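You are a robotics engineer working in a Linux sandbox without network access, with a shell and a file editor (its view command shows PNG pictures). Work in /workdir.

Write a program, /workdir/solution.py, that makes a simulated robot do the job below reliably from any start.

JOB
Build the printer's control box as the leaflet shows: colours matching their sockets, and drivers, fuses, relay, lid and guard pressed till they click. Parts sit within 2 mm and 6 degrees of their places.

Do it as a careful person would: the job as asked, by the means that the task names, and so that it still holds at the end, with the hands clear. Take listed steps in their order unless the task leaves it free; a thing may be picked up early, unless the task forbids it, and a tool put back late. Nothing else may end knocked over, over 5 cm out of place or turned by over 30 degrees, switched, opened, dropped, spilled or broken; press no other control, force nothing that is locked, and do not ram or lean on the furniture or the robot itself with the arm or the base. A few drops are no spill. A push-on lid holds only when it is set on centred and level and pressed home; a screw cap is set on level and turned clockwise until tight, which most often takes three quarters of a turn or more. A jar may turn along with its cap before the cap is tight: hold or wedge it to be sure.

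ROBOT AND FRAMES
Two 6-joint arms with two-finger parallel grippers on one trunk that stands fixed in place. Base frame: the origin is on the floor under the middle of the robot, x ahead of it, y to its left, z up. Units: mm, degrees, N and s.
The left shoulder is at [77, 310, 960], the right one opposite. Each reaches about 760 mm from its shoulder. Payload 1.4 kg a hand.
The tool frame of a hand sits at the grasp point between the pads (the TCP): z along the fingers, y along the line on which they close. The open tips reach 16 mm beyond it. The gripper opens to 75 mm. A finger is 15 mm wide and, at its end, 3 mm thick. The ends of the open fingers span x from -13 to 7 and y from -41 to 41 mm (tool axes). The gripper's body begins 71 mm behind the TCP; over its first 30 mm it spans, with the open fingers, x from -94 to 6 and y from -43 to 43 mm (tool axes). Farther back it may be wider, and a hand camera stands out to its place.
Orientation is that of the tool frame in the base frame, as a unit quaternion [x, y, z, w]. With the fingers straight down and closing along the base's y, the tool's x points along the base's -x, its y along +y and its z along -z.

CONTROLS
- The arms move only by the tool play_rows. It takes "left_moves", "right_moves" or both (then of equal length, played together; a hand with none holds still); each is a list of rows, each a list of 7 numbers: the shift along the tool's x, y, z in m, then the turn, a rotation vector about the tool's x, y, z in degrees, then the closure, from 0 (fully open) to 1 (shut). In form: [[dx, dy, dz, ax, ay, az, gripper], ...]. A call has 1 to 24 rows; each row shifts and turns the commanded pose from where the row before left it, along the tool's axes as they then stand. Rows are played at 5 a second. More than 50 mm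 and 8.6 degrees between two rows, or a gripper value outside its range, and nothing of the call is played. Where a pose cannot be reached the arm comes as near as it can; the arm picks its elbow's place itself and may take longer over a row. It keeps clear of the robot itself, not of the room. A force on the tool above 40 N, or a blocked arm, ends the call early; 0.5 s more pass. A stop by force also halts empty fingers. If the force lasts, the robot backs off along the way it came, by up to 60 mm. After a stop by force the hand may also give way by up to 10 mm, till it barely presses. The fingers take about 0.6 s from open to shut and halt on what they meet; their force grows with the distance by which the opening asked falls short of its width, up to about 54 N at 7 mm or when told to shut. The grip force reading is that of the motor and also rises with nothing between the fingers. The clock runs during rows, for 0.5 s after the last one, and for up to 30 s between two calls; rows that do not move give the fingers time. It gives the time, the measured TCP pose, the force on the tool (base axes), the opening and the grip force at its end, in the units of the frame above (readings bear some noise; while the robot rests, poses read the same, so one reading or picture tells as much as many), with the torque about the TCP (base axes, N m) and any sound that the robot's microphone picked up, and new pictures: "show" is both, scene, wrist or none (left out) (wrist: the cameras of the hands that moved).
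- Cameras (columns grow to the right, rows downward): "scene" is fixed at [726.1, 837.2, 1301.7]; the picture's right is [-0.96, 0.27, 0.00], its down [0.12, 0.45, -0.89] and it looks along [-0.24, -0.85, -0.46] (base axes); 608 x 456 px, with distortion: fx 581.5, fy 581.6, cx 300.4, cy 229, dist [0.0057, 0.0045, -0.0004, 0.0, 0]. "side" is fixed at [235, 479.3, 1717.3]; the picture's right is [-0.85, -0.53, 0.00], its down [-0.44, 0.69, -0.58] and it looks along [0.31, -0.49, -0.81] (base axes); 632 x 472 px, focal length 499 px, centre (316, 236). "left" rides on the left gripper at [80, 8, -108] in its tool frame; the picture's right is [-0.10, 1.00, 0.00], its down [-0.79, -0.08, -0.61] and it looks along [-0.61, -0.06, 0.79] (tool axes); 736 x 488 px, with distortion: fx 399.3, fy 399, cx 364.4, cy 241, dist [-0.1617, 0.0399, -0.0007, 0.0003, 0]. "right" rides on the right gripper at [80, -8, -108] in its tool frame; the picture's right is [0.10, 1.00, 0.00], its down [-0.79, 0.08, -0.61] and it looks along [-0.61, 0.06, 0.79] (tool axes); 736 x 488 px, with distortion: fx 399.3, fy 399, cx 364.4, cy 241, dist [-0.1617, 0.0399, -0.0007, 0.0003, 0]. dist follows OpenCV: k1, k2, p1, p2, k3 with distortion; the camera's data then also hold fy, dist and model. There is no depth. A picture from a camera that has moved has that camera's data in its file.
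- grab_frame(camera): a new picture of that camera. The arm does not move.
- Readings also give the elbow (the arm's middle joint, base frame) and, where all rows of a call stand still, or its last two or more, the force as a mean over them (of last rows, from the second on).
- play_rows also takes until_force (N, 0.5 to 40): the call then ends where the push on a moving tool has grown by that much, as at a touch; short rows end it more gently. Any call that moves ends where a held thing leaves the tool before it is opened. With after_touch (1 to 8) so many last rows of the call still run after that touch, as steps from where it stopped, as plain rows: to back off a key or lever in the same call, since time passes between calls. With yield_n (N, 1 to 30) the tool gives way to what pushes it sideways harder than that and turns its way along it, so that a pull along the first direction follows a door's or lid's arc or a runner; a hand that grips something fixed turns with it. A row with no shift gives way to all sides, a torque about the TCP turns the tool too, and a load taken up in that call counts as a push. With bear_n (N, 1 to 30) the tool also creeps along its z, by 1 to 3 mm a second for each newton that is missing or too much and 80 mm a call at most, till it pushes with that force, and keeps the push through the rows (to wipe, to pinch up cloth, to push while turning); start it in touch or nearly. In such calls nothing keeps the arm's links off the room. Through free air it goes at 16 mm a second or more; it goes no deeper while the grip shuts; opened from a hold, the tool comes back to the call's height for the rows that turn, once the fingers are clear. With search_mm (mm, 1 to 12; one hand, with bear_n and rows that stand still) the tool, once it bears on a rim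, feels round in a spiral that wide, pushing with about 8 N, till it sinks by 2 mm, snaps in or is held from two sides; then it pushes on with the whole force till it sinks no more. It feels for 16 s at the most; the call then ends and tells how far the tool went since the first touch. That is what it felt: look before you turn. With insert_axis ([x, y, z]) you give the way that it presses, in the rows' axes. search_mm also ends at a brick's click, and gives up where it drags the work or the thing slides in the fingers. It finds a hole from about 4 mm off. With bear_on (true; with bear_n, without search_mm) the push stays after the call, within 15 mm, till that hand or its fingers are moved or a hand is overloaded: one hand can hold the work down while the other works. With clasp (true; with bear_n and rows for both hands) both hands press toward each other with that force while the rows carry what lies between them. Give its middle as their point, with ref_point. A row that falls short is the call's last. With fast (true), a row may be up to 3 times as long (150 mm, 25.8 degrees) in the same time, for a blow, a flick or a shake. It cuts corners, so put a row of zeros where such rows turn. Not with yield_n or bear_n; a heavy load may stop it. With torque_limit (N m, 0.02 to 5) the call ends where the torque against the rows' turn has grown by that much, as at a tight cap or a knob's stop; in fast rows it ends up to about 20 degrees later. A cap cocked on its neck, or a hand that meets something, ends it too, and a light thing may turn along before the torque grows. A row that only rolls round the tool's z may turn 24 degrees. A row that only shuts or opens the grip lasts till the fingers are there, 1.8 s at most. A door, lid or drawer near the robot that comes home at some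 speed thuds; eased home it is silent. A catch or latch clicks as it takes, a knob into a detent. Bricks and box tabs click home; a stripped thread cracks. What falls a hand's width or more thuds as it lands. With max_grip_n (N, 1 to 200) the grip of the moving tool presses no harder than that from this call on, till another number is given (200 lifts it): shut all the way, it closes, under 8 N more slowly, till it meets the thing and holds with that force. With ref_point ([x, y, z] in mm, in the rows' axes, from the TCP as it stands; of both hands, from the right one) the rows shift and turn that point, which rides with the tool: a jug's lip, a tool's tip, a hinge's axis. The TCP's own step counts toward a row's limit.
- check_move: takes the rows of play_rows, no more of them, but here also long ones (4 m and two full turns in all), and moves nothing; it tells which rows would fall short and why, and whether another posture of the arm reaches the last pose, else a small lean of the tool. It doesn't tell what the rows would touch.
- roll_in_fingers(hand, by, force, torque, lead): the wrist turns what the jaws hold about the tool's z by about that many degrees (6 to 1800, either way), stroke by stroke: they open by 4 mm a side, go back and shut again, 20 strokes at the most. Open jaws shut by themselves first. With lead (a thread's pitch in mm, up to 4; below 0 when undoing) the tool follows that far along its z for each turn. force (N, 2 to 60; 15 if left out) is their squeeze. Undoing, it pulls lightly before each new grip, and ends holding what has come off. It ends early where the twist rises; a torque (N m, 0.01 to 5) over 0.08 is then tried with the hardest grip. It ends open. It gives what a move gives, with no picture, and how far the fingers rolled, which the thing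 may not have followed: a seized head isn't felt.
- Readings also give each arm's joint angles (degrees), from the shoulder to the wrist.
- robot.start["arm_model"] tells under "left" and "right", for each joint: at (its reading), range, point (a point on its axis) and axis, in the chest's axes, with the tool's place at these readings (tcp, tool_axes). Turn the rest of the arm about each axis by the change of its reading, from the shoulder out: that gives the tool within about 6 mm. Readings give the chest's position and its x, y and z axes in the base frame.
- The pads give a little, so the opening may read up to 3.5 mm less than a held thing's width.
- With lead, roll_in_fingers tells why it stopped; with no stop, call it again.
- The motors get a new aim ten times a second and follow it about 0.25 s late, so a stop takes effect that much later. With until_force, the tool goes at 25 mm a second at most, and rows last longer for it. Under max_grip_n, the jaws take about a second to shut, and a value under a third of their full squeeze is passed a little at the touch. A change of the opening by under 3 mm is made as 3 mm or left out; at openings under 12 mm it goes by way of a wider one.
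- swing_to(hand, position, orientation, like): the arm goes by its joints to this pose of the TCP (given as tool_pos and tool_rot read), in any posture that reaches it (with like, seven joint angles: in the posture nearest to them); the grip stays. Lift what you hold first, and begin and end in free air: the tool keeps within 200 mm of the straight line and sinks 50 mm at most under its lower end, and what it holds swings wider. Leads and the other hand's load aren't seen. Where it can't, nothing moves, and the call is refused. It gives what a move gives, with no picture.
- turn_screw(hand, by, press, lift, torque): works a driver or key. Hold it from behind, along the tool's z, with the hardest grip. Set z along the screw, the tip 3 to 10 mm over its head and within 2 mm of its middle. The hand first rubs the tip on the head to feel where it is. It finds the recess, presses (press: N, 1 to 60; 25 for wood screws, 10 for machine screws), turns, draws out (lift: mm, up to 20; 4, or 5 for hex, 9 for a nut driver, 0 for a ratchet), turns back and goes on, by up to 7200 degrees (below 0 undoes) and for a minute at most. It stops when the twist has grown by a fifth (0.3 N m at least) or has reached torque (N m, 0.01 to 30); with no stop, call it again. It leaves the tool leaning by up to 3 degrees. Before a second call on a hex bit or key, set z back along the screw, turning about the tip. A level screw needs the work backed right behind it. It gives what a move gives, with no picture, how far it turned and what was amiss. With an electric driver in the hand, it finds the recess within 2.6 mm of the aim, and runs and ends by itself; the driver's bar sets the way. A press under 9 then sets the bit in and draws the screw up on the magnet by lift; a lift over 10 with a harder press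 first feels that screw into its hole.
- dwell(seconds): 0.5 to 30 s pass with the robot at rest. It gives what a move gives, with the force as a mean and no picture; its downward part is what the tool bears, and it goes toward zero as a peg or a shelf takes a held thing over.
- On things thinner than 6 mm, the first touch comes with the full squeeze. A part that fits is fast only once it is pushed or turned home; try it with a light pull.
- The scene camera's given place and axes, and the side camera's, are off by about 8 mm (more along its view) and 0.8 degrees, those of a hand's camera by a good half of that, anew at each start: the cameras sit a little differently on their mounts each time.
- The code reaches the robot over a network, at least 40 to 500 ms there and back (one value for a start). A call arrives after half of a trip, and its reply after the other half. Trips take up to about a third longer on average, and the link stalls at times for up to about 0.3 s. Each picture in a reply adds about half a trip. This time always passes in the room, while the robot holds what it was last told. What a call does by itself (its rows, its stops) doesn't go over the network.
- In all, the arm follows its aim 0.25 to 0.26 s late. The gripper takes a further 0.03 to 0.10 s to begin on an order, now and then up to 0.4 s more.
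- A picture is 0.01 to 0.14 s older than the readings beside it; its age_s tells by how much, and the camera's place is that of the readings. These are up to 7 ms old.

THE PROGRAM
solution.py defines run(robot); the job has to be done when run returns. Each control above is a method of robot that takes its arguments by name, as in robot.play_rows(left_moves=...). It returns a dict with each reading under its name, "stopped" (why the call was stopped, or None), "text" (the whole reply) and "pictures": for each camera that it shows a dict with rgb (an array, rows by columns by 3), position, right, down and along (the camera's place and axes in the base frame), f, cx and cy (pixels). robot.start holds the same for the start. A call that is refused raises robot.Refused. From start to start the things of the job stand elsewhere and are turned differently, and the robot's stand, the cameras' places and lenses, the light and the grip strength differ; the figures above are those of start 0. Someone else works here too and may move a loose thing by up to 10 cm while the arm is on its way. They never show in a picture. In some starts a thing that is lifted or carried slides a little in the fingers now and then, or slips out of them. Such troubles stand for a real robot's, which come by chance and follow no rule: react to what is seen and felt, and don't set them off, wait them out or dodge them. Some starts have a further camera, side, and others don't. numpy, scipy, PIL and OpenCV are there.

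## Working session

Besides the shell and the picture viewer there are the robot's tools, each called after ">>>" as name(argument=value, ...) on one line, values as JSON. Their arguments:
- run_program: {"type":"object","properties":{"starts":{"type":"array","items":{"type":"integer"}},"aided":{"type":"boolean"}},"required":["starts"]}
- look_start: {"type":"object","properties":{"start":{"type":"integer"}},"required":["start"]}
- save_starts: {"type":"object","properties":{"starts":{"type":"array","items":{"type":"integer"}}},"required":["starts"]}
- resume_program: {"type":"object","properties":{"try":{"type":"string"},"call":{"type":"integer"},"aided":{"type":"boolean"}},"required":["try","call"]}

Start 0 reads:
time: 0.0
left_tool_pos: [270.0, 455.6, 1005.2]
left_tool_rot: [-0.005, 1.0, -0.003, -0.004]
left_ft_force: [0.2, 0.4, -0.2]
left_moment: [-0.01, 0.02, 0.0]
left_grip_width: 75.0
left_grasp_force: 0.1
left_joint angles: [-31.6, 6.4, 0.0, 92.2, 82.0, 90.0, -30.9]
left_elbow: [102.2, 325.9, 1221.8]
right_tool_pos: [312.6, -109.5, 966.8]
right_tool_rot: [-0.009, 1.0, 0.007, -0.002]
right_ft_force: [0.6, 0.2, 0.1]
right_moment: [-0.01, -0.02, -0.03]
right_grip_width: 75.0
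right_grasp_force: 0.1
right_joint angles: [32.4, 17.6, 0.0, 87.2, 75.0, 89.2, 31.5]
right_elbow: [144.1, -245.9, 1211.9]
chest position: [0.0, 0.0, 960.1]
chest axes: [[1.0, 0.0, 0.0], [0.0, 1.0, 0.0], [0.0, 0.0, 1.0]]
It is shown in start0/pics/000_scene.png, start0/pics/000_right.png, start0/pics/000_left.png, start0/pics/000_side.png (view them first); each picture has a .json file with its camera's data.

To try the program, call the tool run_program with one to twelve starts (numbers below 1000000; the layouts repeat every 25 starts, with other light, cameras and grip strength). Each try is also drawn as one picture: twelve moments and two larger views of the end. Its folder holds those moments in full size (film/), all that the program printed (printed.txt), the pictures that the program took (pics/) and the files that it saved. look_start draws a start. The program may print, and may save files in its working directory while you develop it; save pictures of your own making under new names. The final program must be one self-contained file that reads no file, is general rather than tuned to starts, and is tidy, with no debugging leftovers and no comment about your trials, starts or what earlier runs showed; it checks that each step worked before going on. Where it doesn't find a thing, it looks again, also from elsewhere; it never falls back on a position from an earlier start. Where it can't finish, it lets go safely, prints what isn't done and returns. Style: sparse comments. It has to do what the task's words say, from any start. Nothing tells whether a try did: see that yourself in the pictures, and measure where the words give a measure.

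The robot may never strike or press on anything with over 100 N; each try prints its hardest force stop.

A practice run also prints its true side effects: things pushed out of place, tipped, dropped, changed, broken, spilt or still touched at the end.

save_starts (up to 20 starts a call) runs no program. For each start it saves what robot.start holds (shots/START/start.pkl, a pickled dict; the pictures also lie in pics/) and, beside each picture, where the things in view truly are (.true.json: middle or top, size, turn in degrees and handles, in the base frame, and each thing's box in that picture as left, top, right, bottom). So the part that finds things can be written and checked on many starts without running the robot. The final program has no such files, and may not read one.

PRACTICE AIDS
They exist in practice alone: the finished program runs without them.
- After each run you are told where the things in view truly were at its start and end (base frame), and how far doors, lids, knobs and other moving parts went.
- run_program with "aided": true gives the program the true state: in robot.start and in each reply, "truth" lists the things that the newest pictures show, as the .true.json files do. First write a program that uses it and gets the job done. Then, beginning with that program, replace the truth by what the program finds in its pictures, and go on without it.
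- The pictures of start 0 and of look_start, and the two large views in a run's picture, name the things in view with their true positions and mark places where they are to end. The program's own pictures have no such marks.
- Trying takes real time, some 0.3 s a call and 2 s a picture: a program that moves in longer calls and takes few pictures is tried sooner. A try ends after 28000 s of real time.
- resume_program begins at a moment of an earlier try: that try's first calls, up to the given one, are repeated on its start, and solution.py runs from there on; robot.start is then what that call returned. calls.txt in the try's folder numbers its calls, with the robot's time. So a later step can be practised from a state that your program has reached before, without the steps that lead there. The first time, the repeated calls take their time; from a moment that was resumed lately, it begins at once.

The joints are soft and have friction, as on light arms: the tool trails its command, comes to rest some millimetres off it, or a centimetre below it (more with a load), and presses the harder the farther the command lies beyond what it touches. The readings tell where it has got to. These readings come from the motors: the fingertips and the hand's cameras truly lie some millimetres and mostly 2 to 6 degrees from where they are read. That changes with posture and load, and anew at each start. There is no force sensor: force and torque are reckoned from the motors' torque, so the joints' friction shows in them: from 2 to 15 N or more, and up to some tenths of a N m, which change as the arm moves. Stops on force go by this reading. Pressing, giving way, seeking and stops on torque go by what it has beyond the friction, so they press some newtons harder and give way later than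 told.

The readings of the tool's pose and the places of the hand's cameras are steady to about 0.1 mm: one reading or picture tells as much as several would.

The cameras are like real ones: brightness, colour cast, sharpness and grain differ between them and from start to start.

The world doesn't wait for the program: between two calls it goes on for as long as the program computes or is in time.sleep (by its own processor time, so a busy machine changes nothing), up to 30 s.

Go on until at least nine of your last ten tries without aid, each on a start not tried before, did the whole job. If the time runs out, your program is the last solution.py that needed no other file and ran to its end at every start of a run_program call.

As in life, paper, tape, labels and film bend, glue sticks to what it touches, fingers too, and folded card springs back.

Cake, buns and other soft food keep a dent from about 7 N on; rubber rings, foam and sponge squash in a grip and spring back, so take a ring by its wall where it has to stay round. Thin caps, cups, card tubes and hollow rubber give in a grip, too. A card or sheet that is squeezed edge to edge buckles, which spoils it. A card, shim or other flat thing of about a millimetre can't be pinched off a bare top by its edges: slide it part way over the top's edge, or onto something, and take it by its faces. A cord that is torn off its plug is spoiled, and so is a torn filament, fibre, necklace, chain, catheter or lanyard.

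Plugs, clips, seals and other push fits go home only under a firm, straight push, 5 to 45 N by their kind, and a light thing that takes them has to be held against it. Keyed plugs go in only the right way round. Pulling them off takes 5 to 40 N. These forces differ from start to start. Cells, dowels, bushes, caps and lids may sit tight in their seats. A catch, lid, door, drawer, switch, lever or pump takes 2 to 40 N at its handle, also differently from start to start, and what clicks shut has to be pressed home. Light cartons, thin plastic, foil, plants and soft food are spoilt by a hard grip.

```bash
cd /workdir; ls -laR . | head -50; cat start0/pics/*.json; nproc; free -g; python3 -c "import cv2, scipy, numpy; print(cv2.__version__, scipy.__version__, numpy.__version__)"; python3 --version
```

```text
.:
total 16
drwxr-xr-x  4 agent agent 4096 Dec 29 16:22 .
drwxr-xr-x 22 root  root  4096 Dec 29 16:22 ..
drwxr-xr-x  2 agent agent 4096 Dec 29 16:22 pics
drwxr-xr-x  3 agent agent 4096 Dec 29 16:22 start0

./pics:
total 8
drwxr-xr-x 2 agent agent 4096 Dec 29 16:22 .
drwxr-xr-x 4 agent agent 4096 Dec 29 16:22 ..

./start0:
total 12
drwxr-xr-x 3 agent agent 4096 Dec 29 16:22 .
drwxr-xr-x 4 agent agent 4096 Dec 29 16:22 ..
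drwxr-xr-x 2 agent agent 4096 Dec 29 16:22 pics

./start0/pics:
total 1940
drwxr-xr-x 2 agent agent   4096 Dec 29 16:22 .
drwxr-xr-x 3 agent agent   4096 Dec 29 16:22 ..
-rw-r--r-- 1 agent agent    277 Jan  1  1970 000_left.json
-rw-r--r-- 1 agent agent 557650 Jan  1  1970 000_left.png
-rw-r--r-- 1 agent agent    275 Jan  1  1970 000_right.json
-rw-r--r-- 1 agent agent 434738 Jan  1  1970 000_right.png
-rw-r--r-- 1 agent agent    271 Jan  1  1970 000_scene.json
-rw-r--r-- 1 agent agent 437828 Jan  1  1970 000_scene.png
-rw-r--r-- 1 agent agent    195 Jan  1  1970 000_side.json
-rw-r--r-- 1 agent agent 522421 Jan  1  1970 000_side.png
{"position": [190.7, 463.2, 1113.8], "right": [0.0876, 0.9962, -0.0062], "down": [0.7921, -0.0659, 0.6068], "along": [0.6041, -0.0581, -0.7948], "f": 399.3, "cx": 364.4, "cy": 241.0, "fy": 399.0, "dist": [-0.1617, 0.0399, -0.0007, 0.0003, 0], "model": "radial", "age_s": 0.074}{"position": [233.9, -121.0, 1075.7], "right": [-0.113, 0.9935, 0.0126], "down": [0.7872, 0.0817, 0.6113], "along": [0.6064, 0.0789, -0.7913], "f": 399.3, "cx": 364.4, "cy": 241.0, "fy": 399.0, "dist": [-0.1617, 0.0399, -0.0007, 0.0003, 0], "model": "radial", "age_s": 0.088}{"position": [726.1, 837.2, 1301.7], "right": [-0.9631, 0.2691, 0.0], "down": [0.1247, 0.4462, -0.8862], "along": [-0.2385, -0.8535, -0.4633], "f": 581.5, "cx": 300.4, "cy": 229.0, "fy": 581.6, "dist": [0.0057, 0.0045, -0.0004, 0.0, 0], "model": "radial", "age_s": 0.109}{"position": [235.0, 479.3, 1717.3], "right": [-0.8453, -0.5343, 0.0], "down": [-0.4352, 0.6885, -0.5802], "along": [0.31, -0.4904, -0.8145], "f": 498.6, "cx": 316.0, "cy": 236.0, "age_s": 0.101}2
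               total        used        free      shared  buff/cache   available
Mem:               3           0           3           0           0           3
Swap:              0           0           0
4.12.0 1.16.1 2.3.5
Python 3.13.15
```

View /workdir/start0/pics/000_scene.png

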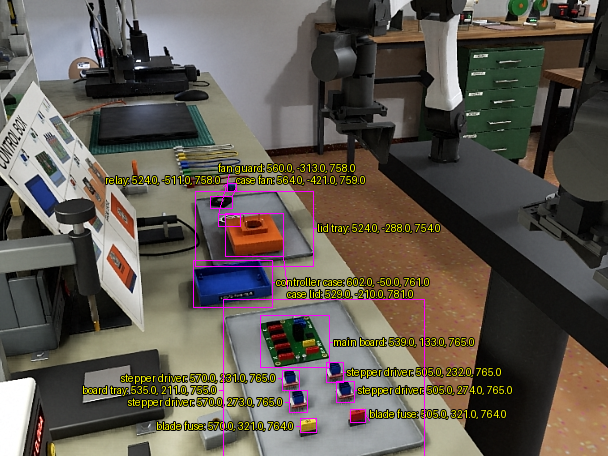

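View /workdir/start0/pics/000_right.png

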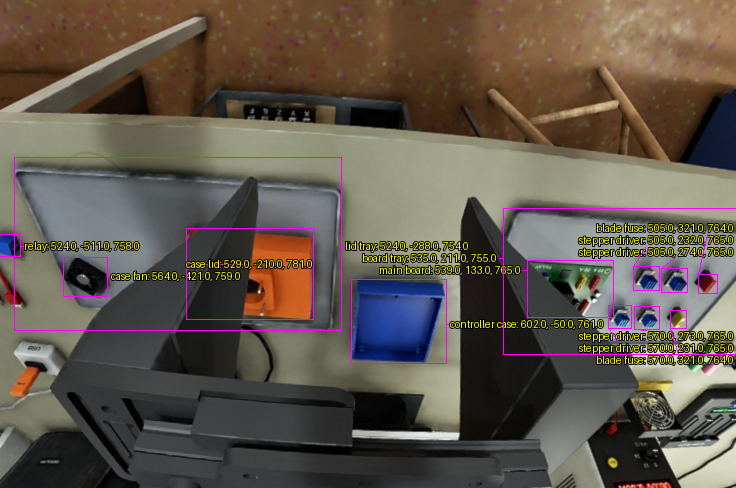

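View /workdir/start0/pics/000_left.png

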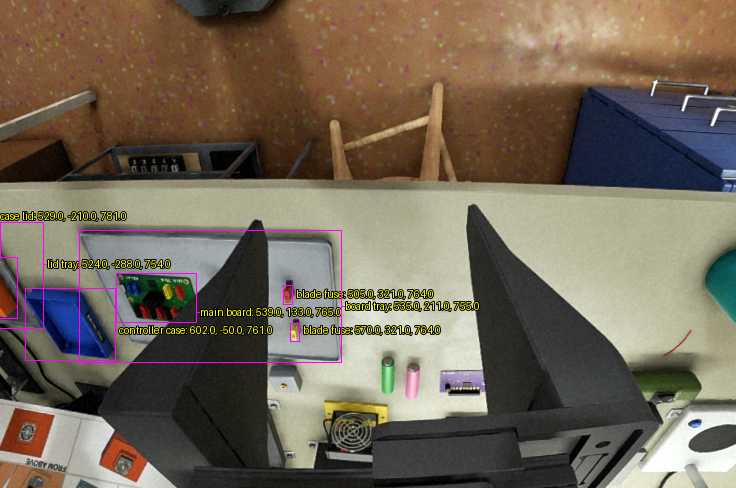

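View /workdir/start0/pics/000_side.png

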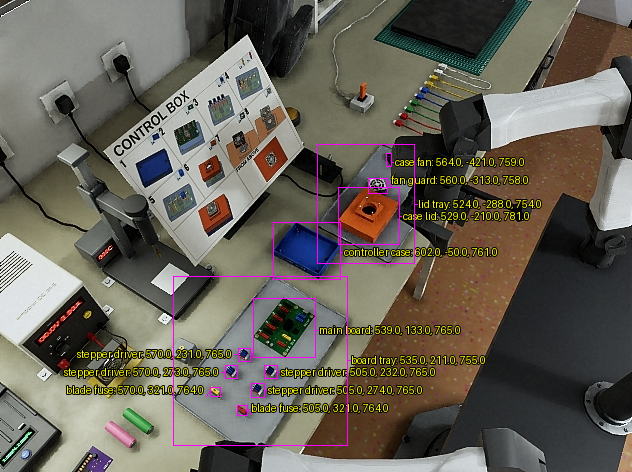

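>>> save_starts(starts=[0,1,2,3,4,5,6,7,8,9,10,11,12,13,14,15,16,17,18,19])

```text
shots/0: start.pkl, pics/000_scene.true.json, pics/000_right.true.json, pics/000_left.true.json, pics/000_side.true.json
shots/1: start.pkl, pics/000_scene.true.json, pics/000_right.true.json, pics/000_left.true.json, pics/000_side.true.json
shots/2: start.pkl, pics/000_scene.true.json, pics/000_right.true.json, pics/000_left.true.json, pics/000_side.true.json
shots/3: start.pkl, pics/000_scene.true.json, pics/000_right.true.json, pics/000_left.true.json, pics/000_side.true.json
shots/4: start.pkl, pics/000_scene.true.json, pics/000_right.true.json, pics/000_left.true.json, pics/000_side.true.json
shots/5: start.pkl, pics/000_scene.true.json, pics/000_right.true.json, pics/000_left.true.json, pics/000_side.true.json
shots/6: start.pkl, pics/000_scene.true.json, pics/000_right.true.json, pics/000_left.true.json, pics/000_side.true.json
shots/7: start.pkl, pics/000_scene.true.json, pics/000_right.true.json, pics/000_left.true.json, pics/000_side.true.json
shots/8: start.pkl, pics/000_scene.true.json, pics/000_right.true.json, pics/000_left.true.json, pics/000_side.true.json
shots/9: start.pkl, pics/000_scene.true.json, pics/000_right.true.json, pics/000_left.true.json, pics/000_side.true.json
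shots/10: start.pkl, pics/000_scene.true.json, pics/000_right.true.json, pics/000_left.true.json, pics/000_side.true.json
shots/11: start.pkl, pics/000_scene.true.json, pics/000_right.true.json, pics/000_left.true.json, pics/000_side.true.json
shots/12: start.pkl, pics/000_scene.true.json, pics/000_right.true.json, pics/000_left.true.json, pics/000_side.true.json
shots/13: start.pkl, pics/000_scene.true.json, pics/000_right.true.json, pics/000_left.true.json, pics/000_side.true.json
shots/14: start.pkl, pics/000_scene.true.json, pics/000_right.true.json, pics/000_left.true.json, pics/000_side.true.json
shots/15: start.pkl, pics/000_scene.true.json, pics/000_right.true.json, pics/000_left.true.json, pics/000_side.true.json
shots/16: start.pkl, pics/000_scene.true.json, pics/000_right.true.json, pics/000_left.true.json, pics/000_side.true.json
shots/17: start.pkl, pics/000_scene.true.json, pics/000_right.true.json, pics/000_left.true.json, pics/000_side.true.json
shots/18: start.pkl, pics/000_scene.true.json, pics/000_right.true.json, pics/000_left.true.json, pics/000_side.true.json
shots/19: start.pkl, pics/000_scene.true.json, pics/000_right.true.json, pics/000_left.true.json, pics/000_side.true.json
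```

```bash
cd /workdir; ls -R shots | head -40; cat shots/0/pics/*scene*.true.json
```

```text
shots:
0
1
10
11
12
13
14
15
16
17
18
19
2
3
4
5
6
7
8
9

shots/0:
pics
start.pkl

shots/0/pics:
000_left.json
000_left.png
000_left.true.json
000_right.json
000_right.png
000_right.true.json
000_scene.json
000_scene.png
000_scene.true.json
000_side.json
000_side.png
000_side.true.json

{"time_s": 0.0, "things": [{"name": "controller case", "centre": [602.0, -50.0, 761.0], "size": [124.0, 96.0, 22.0], "yaw": -179.0, "tilt": 0, "foot_top_z": [750.0, 772.0], "box": [193, 260, 272, 307]}, {"name": "main board", "centre": [539.0, 133.0, 765.0], "size": [110.0, 82.0, 22.0], "yaw": -90.0, "tilt": 0, "foot_top_z": [754.0, 776.0], "box": [260, 315, 329, 367]}, {"name": "case fan", "centre": [564.0, -421.0, 759.0], "size": [40.0, 40.0, 10.0], "yaw": -38.0, "tilt": 0, "foot_top_z": [754.0, 764.0], "box": [210, 196, 232, 208]}, {"name": "stepper driver", "centre": [505.0, 274.0, 765.0], "size": [15.0, 20.0, 22.0], "yaw": -90.0, "tilt": 0, "foot_top_z": [754.0, 776.0], "box": [336, 381, 354, 402]}, {"name": "stepper driver", "centre": [505.0, 232.0, 765.0], "size": [15.0, 20.0, 22.0], "yaw": -90.0, "tilt": 0, "foot_top_z": [754.0, 776.0], "box": [326, 362, 343, 382]}, {"name": "stepper driver", "centre": [570.0, 273.0, 765.0], "size": [15.0, 20.0, 22.0], "yaw": -90.0, "tilt": 0, "foot_top_z": [754.0, 776.0], "box": [289, 390, 307, 412]}, {"name": "stepper driver", "centre": [570.0, 231.0, 765.0], "size": [15.0, 20.0, 22.0], "yaw": -90.0, "tilt": 0, "foot_top_z": [754.0, 776.0], "box": [282, 370, 299, 390]}, {"name": "blade fuse", "centre": [505.0, 321.0, 764.0], "size": [6.0, 19.0, 20.0], "yaw": -90.0, "tilt": 2, "foot_top_z": [754.0, 774.0], "box": [350, 409, 365, 422]}, {"name": "blade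 fuse", "centre": [570.0, 321.0, 764.0], "size": [6.0, 19.0, 20.0], "yaw": -90.0, "tilt": 2, "foot_top_z": [754.0, 774.0], "box": [300, 418, 316, 432]}, {"name": "relay", "centre": [524.0, -511.0, 758.0], "size": [16.0, 19.0, 22.0], "yaw": -102.0, "tilt": 90, "foot_top_z": [750.0, 765.0], "box": [227, 183, 236, 191]}, {"name": "case lid", "centre": [529.0, -210.0, 781.0], "size": [124.0, 96.0, 55.0], "yaw": -91.0, "tilt": 0, "foot_top_z": [754.0, 809.0], "box": [225, 213, 283, 256]}, {"name": "fan guard", "centre": [560.0, -313.0, 758.0], "size": [40.0, 40.0, 9.0], "yaw": -135.0, "tilt": 0, "foot_top_z": [754.0, 763.0], "box": [218, 214, 240, 226]}, {"name": "lid tray", "centre": [524.0, -288.0, 754.0], "size": [330.0, 200.0, 9.0], "yaw": -91.0, "tilt": 0, "foot_top_z": [750.0, 759.0], "box": [195, 191, 313, 266]}, {"name": "board tray", "centre": [535.0, 211.0, 755.0], "size": [330.0, 200.0, 10.0], "yaw": -90.0, "tilt": 0, "foot_top_z": [750.0, 760.0], "box": [223, 299, 424, 459]}]}
```

>>> save_starts(starts=[20,21,22,23,24,25,26,50])

```text
shots/20: start.pkl, pics/000_scene.true.json, pics/000_right.true.json, pics/000_left.true.json, pics/000_side.true.json
shots/21: start.pkl, pics/000_scene.true.json, pics/000_right.true.json, pics/000_left.true.json, pics/000_side.true.json
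shots/22: start.pkl, pics/000_scene.true.json, pics/000_right.true.json, pics/000_left.true.json, pics/000_side.true.json
shots/23: start.pkl, pics/000_scene.true.json, pics/000_right.true.json, pics/000_left.true.json, pics/000_side.true.json
shots/24: start.pkl, pics/000_scene.true.json, pics/000_right.true.json, pics/000_left.true.json, pics/000_side.true.json
shots/25: start.pkl, pics/000_scene.true.json, pics/000_right.true.json, pics/000_left.true.json, pics/000_side.true.json
shots/26: start.pkl, pics/000_scene.true.json, pics/000_right.true.json, pics/000_left.true.json, pics/000_side.true.json
shots/50: start.pkl, pics/000_scene.true.json, pics/000_right.true.json, pics/000_left.true.json, pics/000_side.true.json
```

```bash
cd /workdir; cat > tools_list.py <<'E'
import json,glob,pickle,sys
import numpy as np
for s in range(int(sys.argv[1]),int(sys.argv[2])):
    th={}
    for f in glob.glob(f'shots/{s}/pics/*.true.json'):
        for t in json.load(open(f))['things']:
            th[(t['name'],tuple(t['centre']))]=t
    st=pickle.load(open(f'shots/{s}/start.pkl','rb'))
    print('==',s,list(st['pictures']),st['left_tool_pos'],st['right_tool_pos'],st.get('chest position'))
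    for k in sorted(th):
        t=th[k]; print('   ',t['name'],t['centre'],t['size'],t['yaw'],t['tilt'],t['foot_top_z'],{a:b for a,b in t.items() if a not in('name','centre','size','yaw','tilt','foot_top_z','box')} or '')
E
python3 tools_list.py 0 8; python3 -c "
import pickle
st=pickle.load(open('shots/0/start.pkl','rb'))
for k,v in st.items():
    if k!='pictures': print(k,':',v)
print({k:(v if k!='rgb' else v.shape) for k,v in st['pictures']['left'].items()})
"
```

```text
== 0 ['scene', 'right', 'left', 'side'] [270.0, 455.6, 1005.2] [312.6, -109.5, 966.8] [0.0, 0.0, 960.1]
    blade fuse [505.0, 321.0, 764.0] [6.0, 19.0, 20.0] -90.0 2 [754.0, 774.0] 
    blade fuse [570.0, 321.0, 764.0] [6.0, 19.0, 20.0] -90.0 2 [754.0, 774.0] 
    board tray [535.0, 211.0, 755.0] [330.0, 200.0, 10.0] -90.0 0 [750.0, 760.0] 
    case fan [564.0, -421.0, 759.0] [40.0, 40.0, 10.0] -38.0 0 [754.0, 764.0] 
    case lid [529.0, -210.0, 781.0] [124.0, 96.0, 55.0] -91.0 0 [754.0, 809.0] 
    controller case [602.0, -50.0, 761.0] [124.0, 96.0, 22.0] -179.0 0 [750.0, 772.0] 
    fan guard [560.0, -313.0, 758.0] [40.0, 40.0, 9.0] -135.0 0 [754.0, 763.0] 
    lid tray [524.0, -288.0, 754.0] [330.0, 200.0, 9.0] -91.0 0 [750.0, 759.0] 
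    main board [539.0, 133.0, 765.0] [110.0, 82.0, 22.0] -90.0 0 [754.0, 776.0] 
    relay [524.0, -511.0, 758.0] [16.0, 19.0, 22.0] -102.0 90 [750.0, 765.0] 
    stepper driver [505.0, 232.0, 765.0] [15.0, 20.0, 22.0] -90.0 0 [754.0, 776.0] 
    stepper driver [505.0, 274.0, 765.0] [15.0, 20.0, 22.0] -90.0 0 [754.0, 776.0] 
    stepper driver [570.0, 231.0, 765.0] [15.0, 20.0, 22.0] -90.0 0 [754.0, 776.0] 
    stepper driver [570.0, 273.0, 765.0] [15.0, 20.0, 22.0] -90.0 0 [754.0, 776.0] 
== 1 ['scene', 'right', 'left', 'side'] [225.5, 505.1, 963.6] [263.7, -69.0, 966.9] [-0.2, 0.0, 960.0]
    battery cell [610.0, 540.0, 759.0] [65.0, 18.0, 17.0] 0.0 0 [750.0, 767.0] 
    battery cell [620.0, 575.0, 759.0] [65.0, 18.0, 17.0] 0.0 0 [750.0, 767.0] 
    blade fuse [439.0, 442.0, 764.0] [6.0, 19.0, 20.0] -93.0 2 [754.0, 774.0] 
    blade fuse [504.0, 439.0, 764.0] [6.0, 19.0, 20.0] -93.0 2 [754.0, 774.0] 
    board tray [464.0, 331.0, 755.0] [330.0, 200.0, 10.0] -93.0 0 [750.0, 760.0] 
    case fan [420.0, -242.0, 759.0] [40.0, 40.0, 10.0] -91.0 0 [754.0, 764.0] 
    case lid [453.0, -110.0, 781.0] [124.0, 96.0, 55.0] 126.0 0 [754.0, 809.0] 
    controller case [472.0, 55.0, 761.0] [124.0, 96.0, 22.0] 102.0 0 [750.0, 772.0] 
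    fan guard [467.0, -410.0, 754.0] [40.0, 40.0, 9.0] -113.0 0 [750.0, 759.0] 
    lid tray [461.0, -205.0, 754.0] [330.0, 200.0, 9.0] -91.0 0 [750.0, 759.0] 
    main board [465.0, 253.0, 765.0] [110.0, 82.0, 22.0] -93.0 0 [754.0, 776.0] 
    relay [458.0, -344.0, 762.0] [16.0, 19.0, 22.0] 104.0 90 [754.0, 769.0] 
    stepper driver [435.0, 352.0, 765.0] [15.0, 20.0, 22.0] -93.0 0 [754.0, 776.0] 
    stepper driver [436.0, 394.0, 765.0] [15.0, 20.0, 22.0] -93.0 0 [754.0, 776.0] 
    stepper driver [500.0, 349.0, 765.0] [15.0, 20.0, 22.0] -93.0 0 [754.0, 776.0] 
    stepper driver [501.0, 391.0, 765.0] [15.0, 20.0, 22.0] -93.0 0 [754.0, 776.0] 
== 2 ['scene', 'right', 'left', 'side'] [301.8, 135.1, 967.2] [262.7, -76.6, 998.5] [0.0, 0.1, 960.0]
    blade fuse [476.0, 394.0, 764.0] [6.0, 19.0, 20.0] -88.0 2 [754.0, 774.0] 
    blade fuse [541.0, 397.0, 764.0] [6.0, 19.0, 20.0] -88.0 2 [754.0, 774.0] 
    board tray [510.0, 286.0, 755.0] [330.0, 200.0, 10.0] -88.0 0 [750.0, 760.0] 
    case fan [478.0, -303.0, 759.0] [40.0, 40.0, 10.0] -90.0 0 [754.0, 764.0] 
    case lid [556.0, -204.0, 781.0] [124.0, 96.0, 55.0] -95.0 0 [754.0, 809.0] 
    controller case [567.0, 1.0, 761.0] [124.0, 96.0, 22.0] -83.0 0 [750.0, 772.0] 
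    fan guard [489.0, -368.0, 758.0] [40.0, 40.0, 9.0] 8.0 0 [754.0, 763.0] 
    lid tray [518.0, -265.0, 754.0] [330.0, 200.0, 9.0] -90.0 0 [750.0, 759.0] 
    main board [518.0, 208.0, 765.0] [110.0, 82.0, 22.0] -88.0 0 [754.0, 776.0] 
    relay [542.0, -440.0, 758.0] [16.0, 19.0, 22.0] 168.0 90 [750.0, 765.0] 
    stepper driver [478.0, 347.0, 765.0] [15.0, 20.0, 22.0] -88.0 0 [754.0, 776.0] 
    stepper driver [480.0, 305.0, 765.0] [15.0, 20.0, 22.0] -88.0 0 [754.0, 776.0] 
    stepper driver [543.0, 349.0, 765.0] [15.0, 20.0, 22.0] -88.0 0 [754.0, 776.0] 
    stepper driver [545.0, 307.0, 765.0] [15.0, 20.0, 22.0] -88.0 0 [754.0, 776.0] 
== 3 ['scene', 'right', 'left', 'side'] [348.2, 188.8, 966.0] [254.4, -98.3, 1006.6] [-0.1, 0.1, 960.0]
    blade fuse [404.0, 377.0, 764.0] [6.0, 19.0, 20.0] -92.0 2 [754.0, 774.0] 
    blade fuse [469.0, 374.0, 764.0] [6.0, 19.0, 20.0] -92.0 2 [754.0, 774.0] 
    board tray [429.0, 266.0, 755.0] [330.0, 200.0, 10.0] -92.0 0 [750.0, 760.0] 
stopped : None
text : time: 0.0
left_tool_pos: [270.0, 455.6, 1005.2]
left_tool_rot: [-0.005, 1.0, -0.003, -0.004]
left_ft_force: [0.2, 0.4, -0.2]
left_moment: [-0.01, 0.02, 0.0]
left_grip_width: 75.0
left_grasp_force: 0.1
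left_joint angles: [-31.6, 6.4, 0.0, 92.2, 82.0, 90.0, -30.9]
left_elbow: [102.2, 325.9, 1221.8]
right_tool_pos: [312.6, -109.5, 966.8]
right_tool_rot: [-0.009, 1.0, 0.007, -0.002]
right_ft_force: [0.6, 0.2, 0.1]
right_moment: [-0.01, -0.02, -0.03]
right_grip_width: 75.0
right_grasp_force: 0.1
right_joint angles: [32.4, 17.6, 0.0, 87.2, 75.0, 89.2, 31.5]
right_elbow: [144.1, -245.9, 1211.9]
chest position: [0.0, 0.0, 960.1]
chest axes: [[1.0, 0.0, 0.0], [0.0, 1.0, 0.0], [0.0, 0.0, 1.0]]
time : 0.0
left_tool_pos : [270.0, 455.6, 1005.2]
left_tool_rot : [-0.005, 1.0, -0.003, -0.004]
left_ft_force : [0.2, 0.4, -0.2]
left_moment : [-0.01, 0.02, 0.0]
left_grip_width : 75.0
left_grasp_force : 0.1
left_joint angles : [-31.6, 6.4, 0.0, 92.2, 82.0, 90.0, -30.9]
left_elbow : [102.2, 325.9, 1221.8]
right_tool_pos : [312.6, -109.5, 966.8]
right_tool_rot : [-0.009, 1.0, 0.007, -0.002]
right_ft_force : [0.6, 0.2, 0.1]
right_moment : [-0.01, -0.02, -0.03]
right_grip_width : 75.0
right_grasp_force : 0.1
right_joint angles : [32.4, 17.6, 0.0, 87.2, 75.0, 89.2, 31.5]
right_elbow : [144.1, -245.9, 1211.9]
chest position : [0.0, 0.0, 960.1]
chest axes : [[1.0, 0.0, 0.0], [0.0, 1.0, 0.0], [0.0, 0.0, 1.0]]
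arm_model : {'left': {'at': [-31.57, 6.4, 0.01, 92.17, 82.02, 90.04, -30.93], 'range': [[-148.0, 173.0], [-88.0, 118.0], [0.0, 0.0], [2.0, 175.0], [-88.0, 88.0], [2.0, 178.0], [-118.0, 118.0]], 'point': [[60.0, 300.0, -40.9], [77.1, 310.4, 0.0], [77.1, 310.4, 0.0], [102.1, 325.9, 262.4], [316.2, 457.4, 285.2], [349.2, 477.7, 210.8], [315.2, 456.8, 175.9]], 'axis': [[0.0, 0.0, -1.0], [-0.5235, 0.852, 0.0], [0.0, 0.0, 0.0], [-0.5235, 0.852, 0.0], [-0.5235, 0.852, 0.0], [0.852, 0.5235, -0.0103], [0.0091, 0.0048, 0.9999]], 'slides': [False, False, False, False, False, False, False], 'tcp': [270.0, 455.7, 45.3], 'tool_axes': [[-0.9999, -0.0112, 0.0092], [-0.0112, 0.9999, -0.0047], [-0.0091, -0.0048, -0.9999]]}, 'right': {'at': [32.44, 17.59, 0.0, 87.21, 74.99, 89.23, 31.49], 'range': [[-148.0, 173.0], [-88.0, 118.0], [0.0, 0.0], [2.0, 175.0], [-88.0, 88.0], [2.0, 178.0], [-118.0, 118.0]], 'point': [[60.0, -300.0, -40.9], [76.9, -289.3, 0.0], [76.9, -289.3, 0.0], [144.2, -246.5, 251.7], [357.0, -111.2, 247.1], [390.6, -89.9, 173.3], [357.2, -110.6, 137.8]], 'axis': [[0.0, 0.0, 1.0], [-0.5363, 0.844, 0.0], [0.0, 0.0, 0.0], [-0.5363, 0.844, 0.0], [-0.5363, 0.844, 0.0], [-0.844, -0.5363, -0.0039], [-0.004, 0.0135, -0.9999]], 'slides': [False, False, False, False, False, False, False], 'tcp': [312.6, -109.6, 7.0], 'tool_axes': [[-0.9999, -0.0166, 0.0038], [-0.0166, 0.9998, 0.0135], [-0.004, 0.0135, -0.9999]]}}
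{'position': array([ 190.7,  463.2, 1113.8]), 'right': array([ 0.0876,  0.9962, -0.0062]), 'down': array([ 0.7921, -0.0659,  0.6068]), 'along': array([ 0.6041, -0.0581, -0.7948]), 'f': 399.3, 'cx': 364.4, 'cy': 241.0, 'fy': 399.0, 'dist': array([-0.1617,  0.0399, -0.0007,  0.0003,  0.    ]), 'model': 'radial', 'age_s': 0.074, 'rgb': (488, 736, 3)}Traceback (most recent call last):
  File "/workdir/tools_list.py", line 11, in <module>
    t=th[k]; print('   ',t['name'],t['centre'],t['size'],t['yaw'],t['tilt'],t['foot_top_z'],{a:b for a,b in t.items() if a not in('name','centre','size','yaw','tilt','foot_top_z','box')} or '')
                                               ~^^^^^^^^
KeyError: 'size'
```

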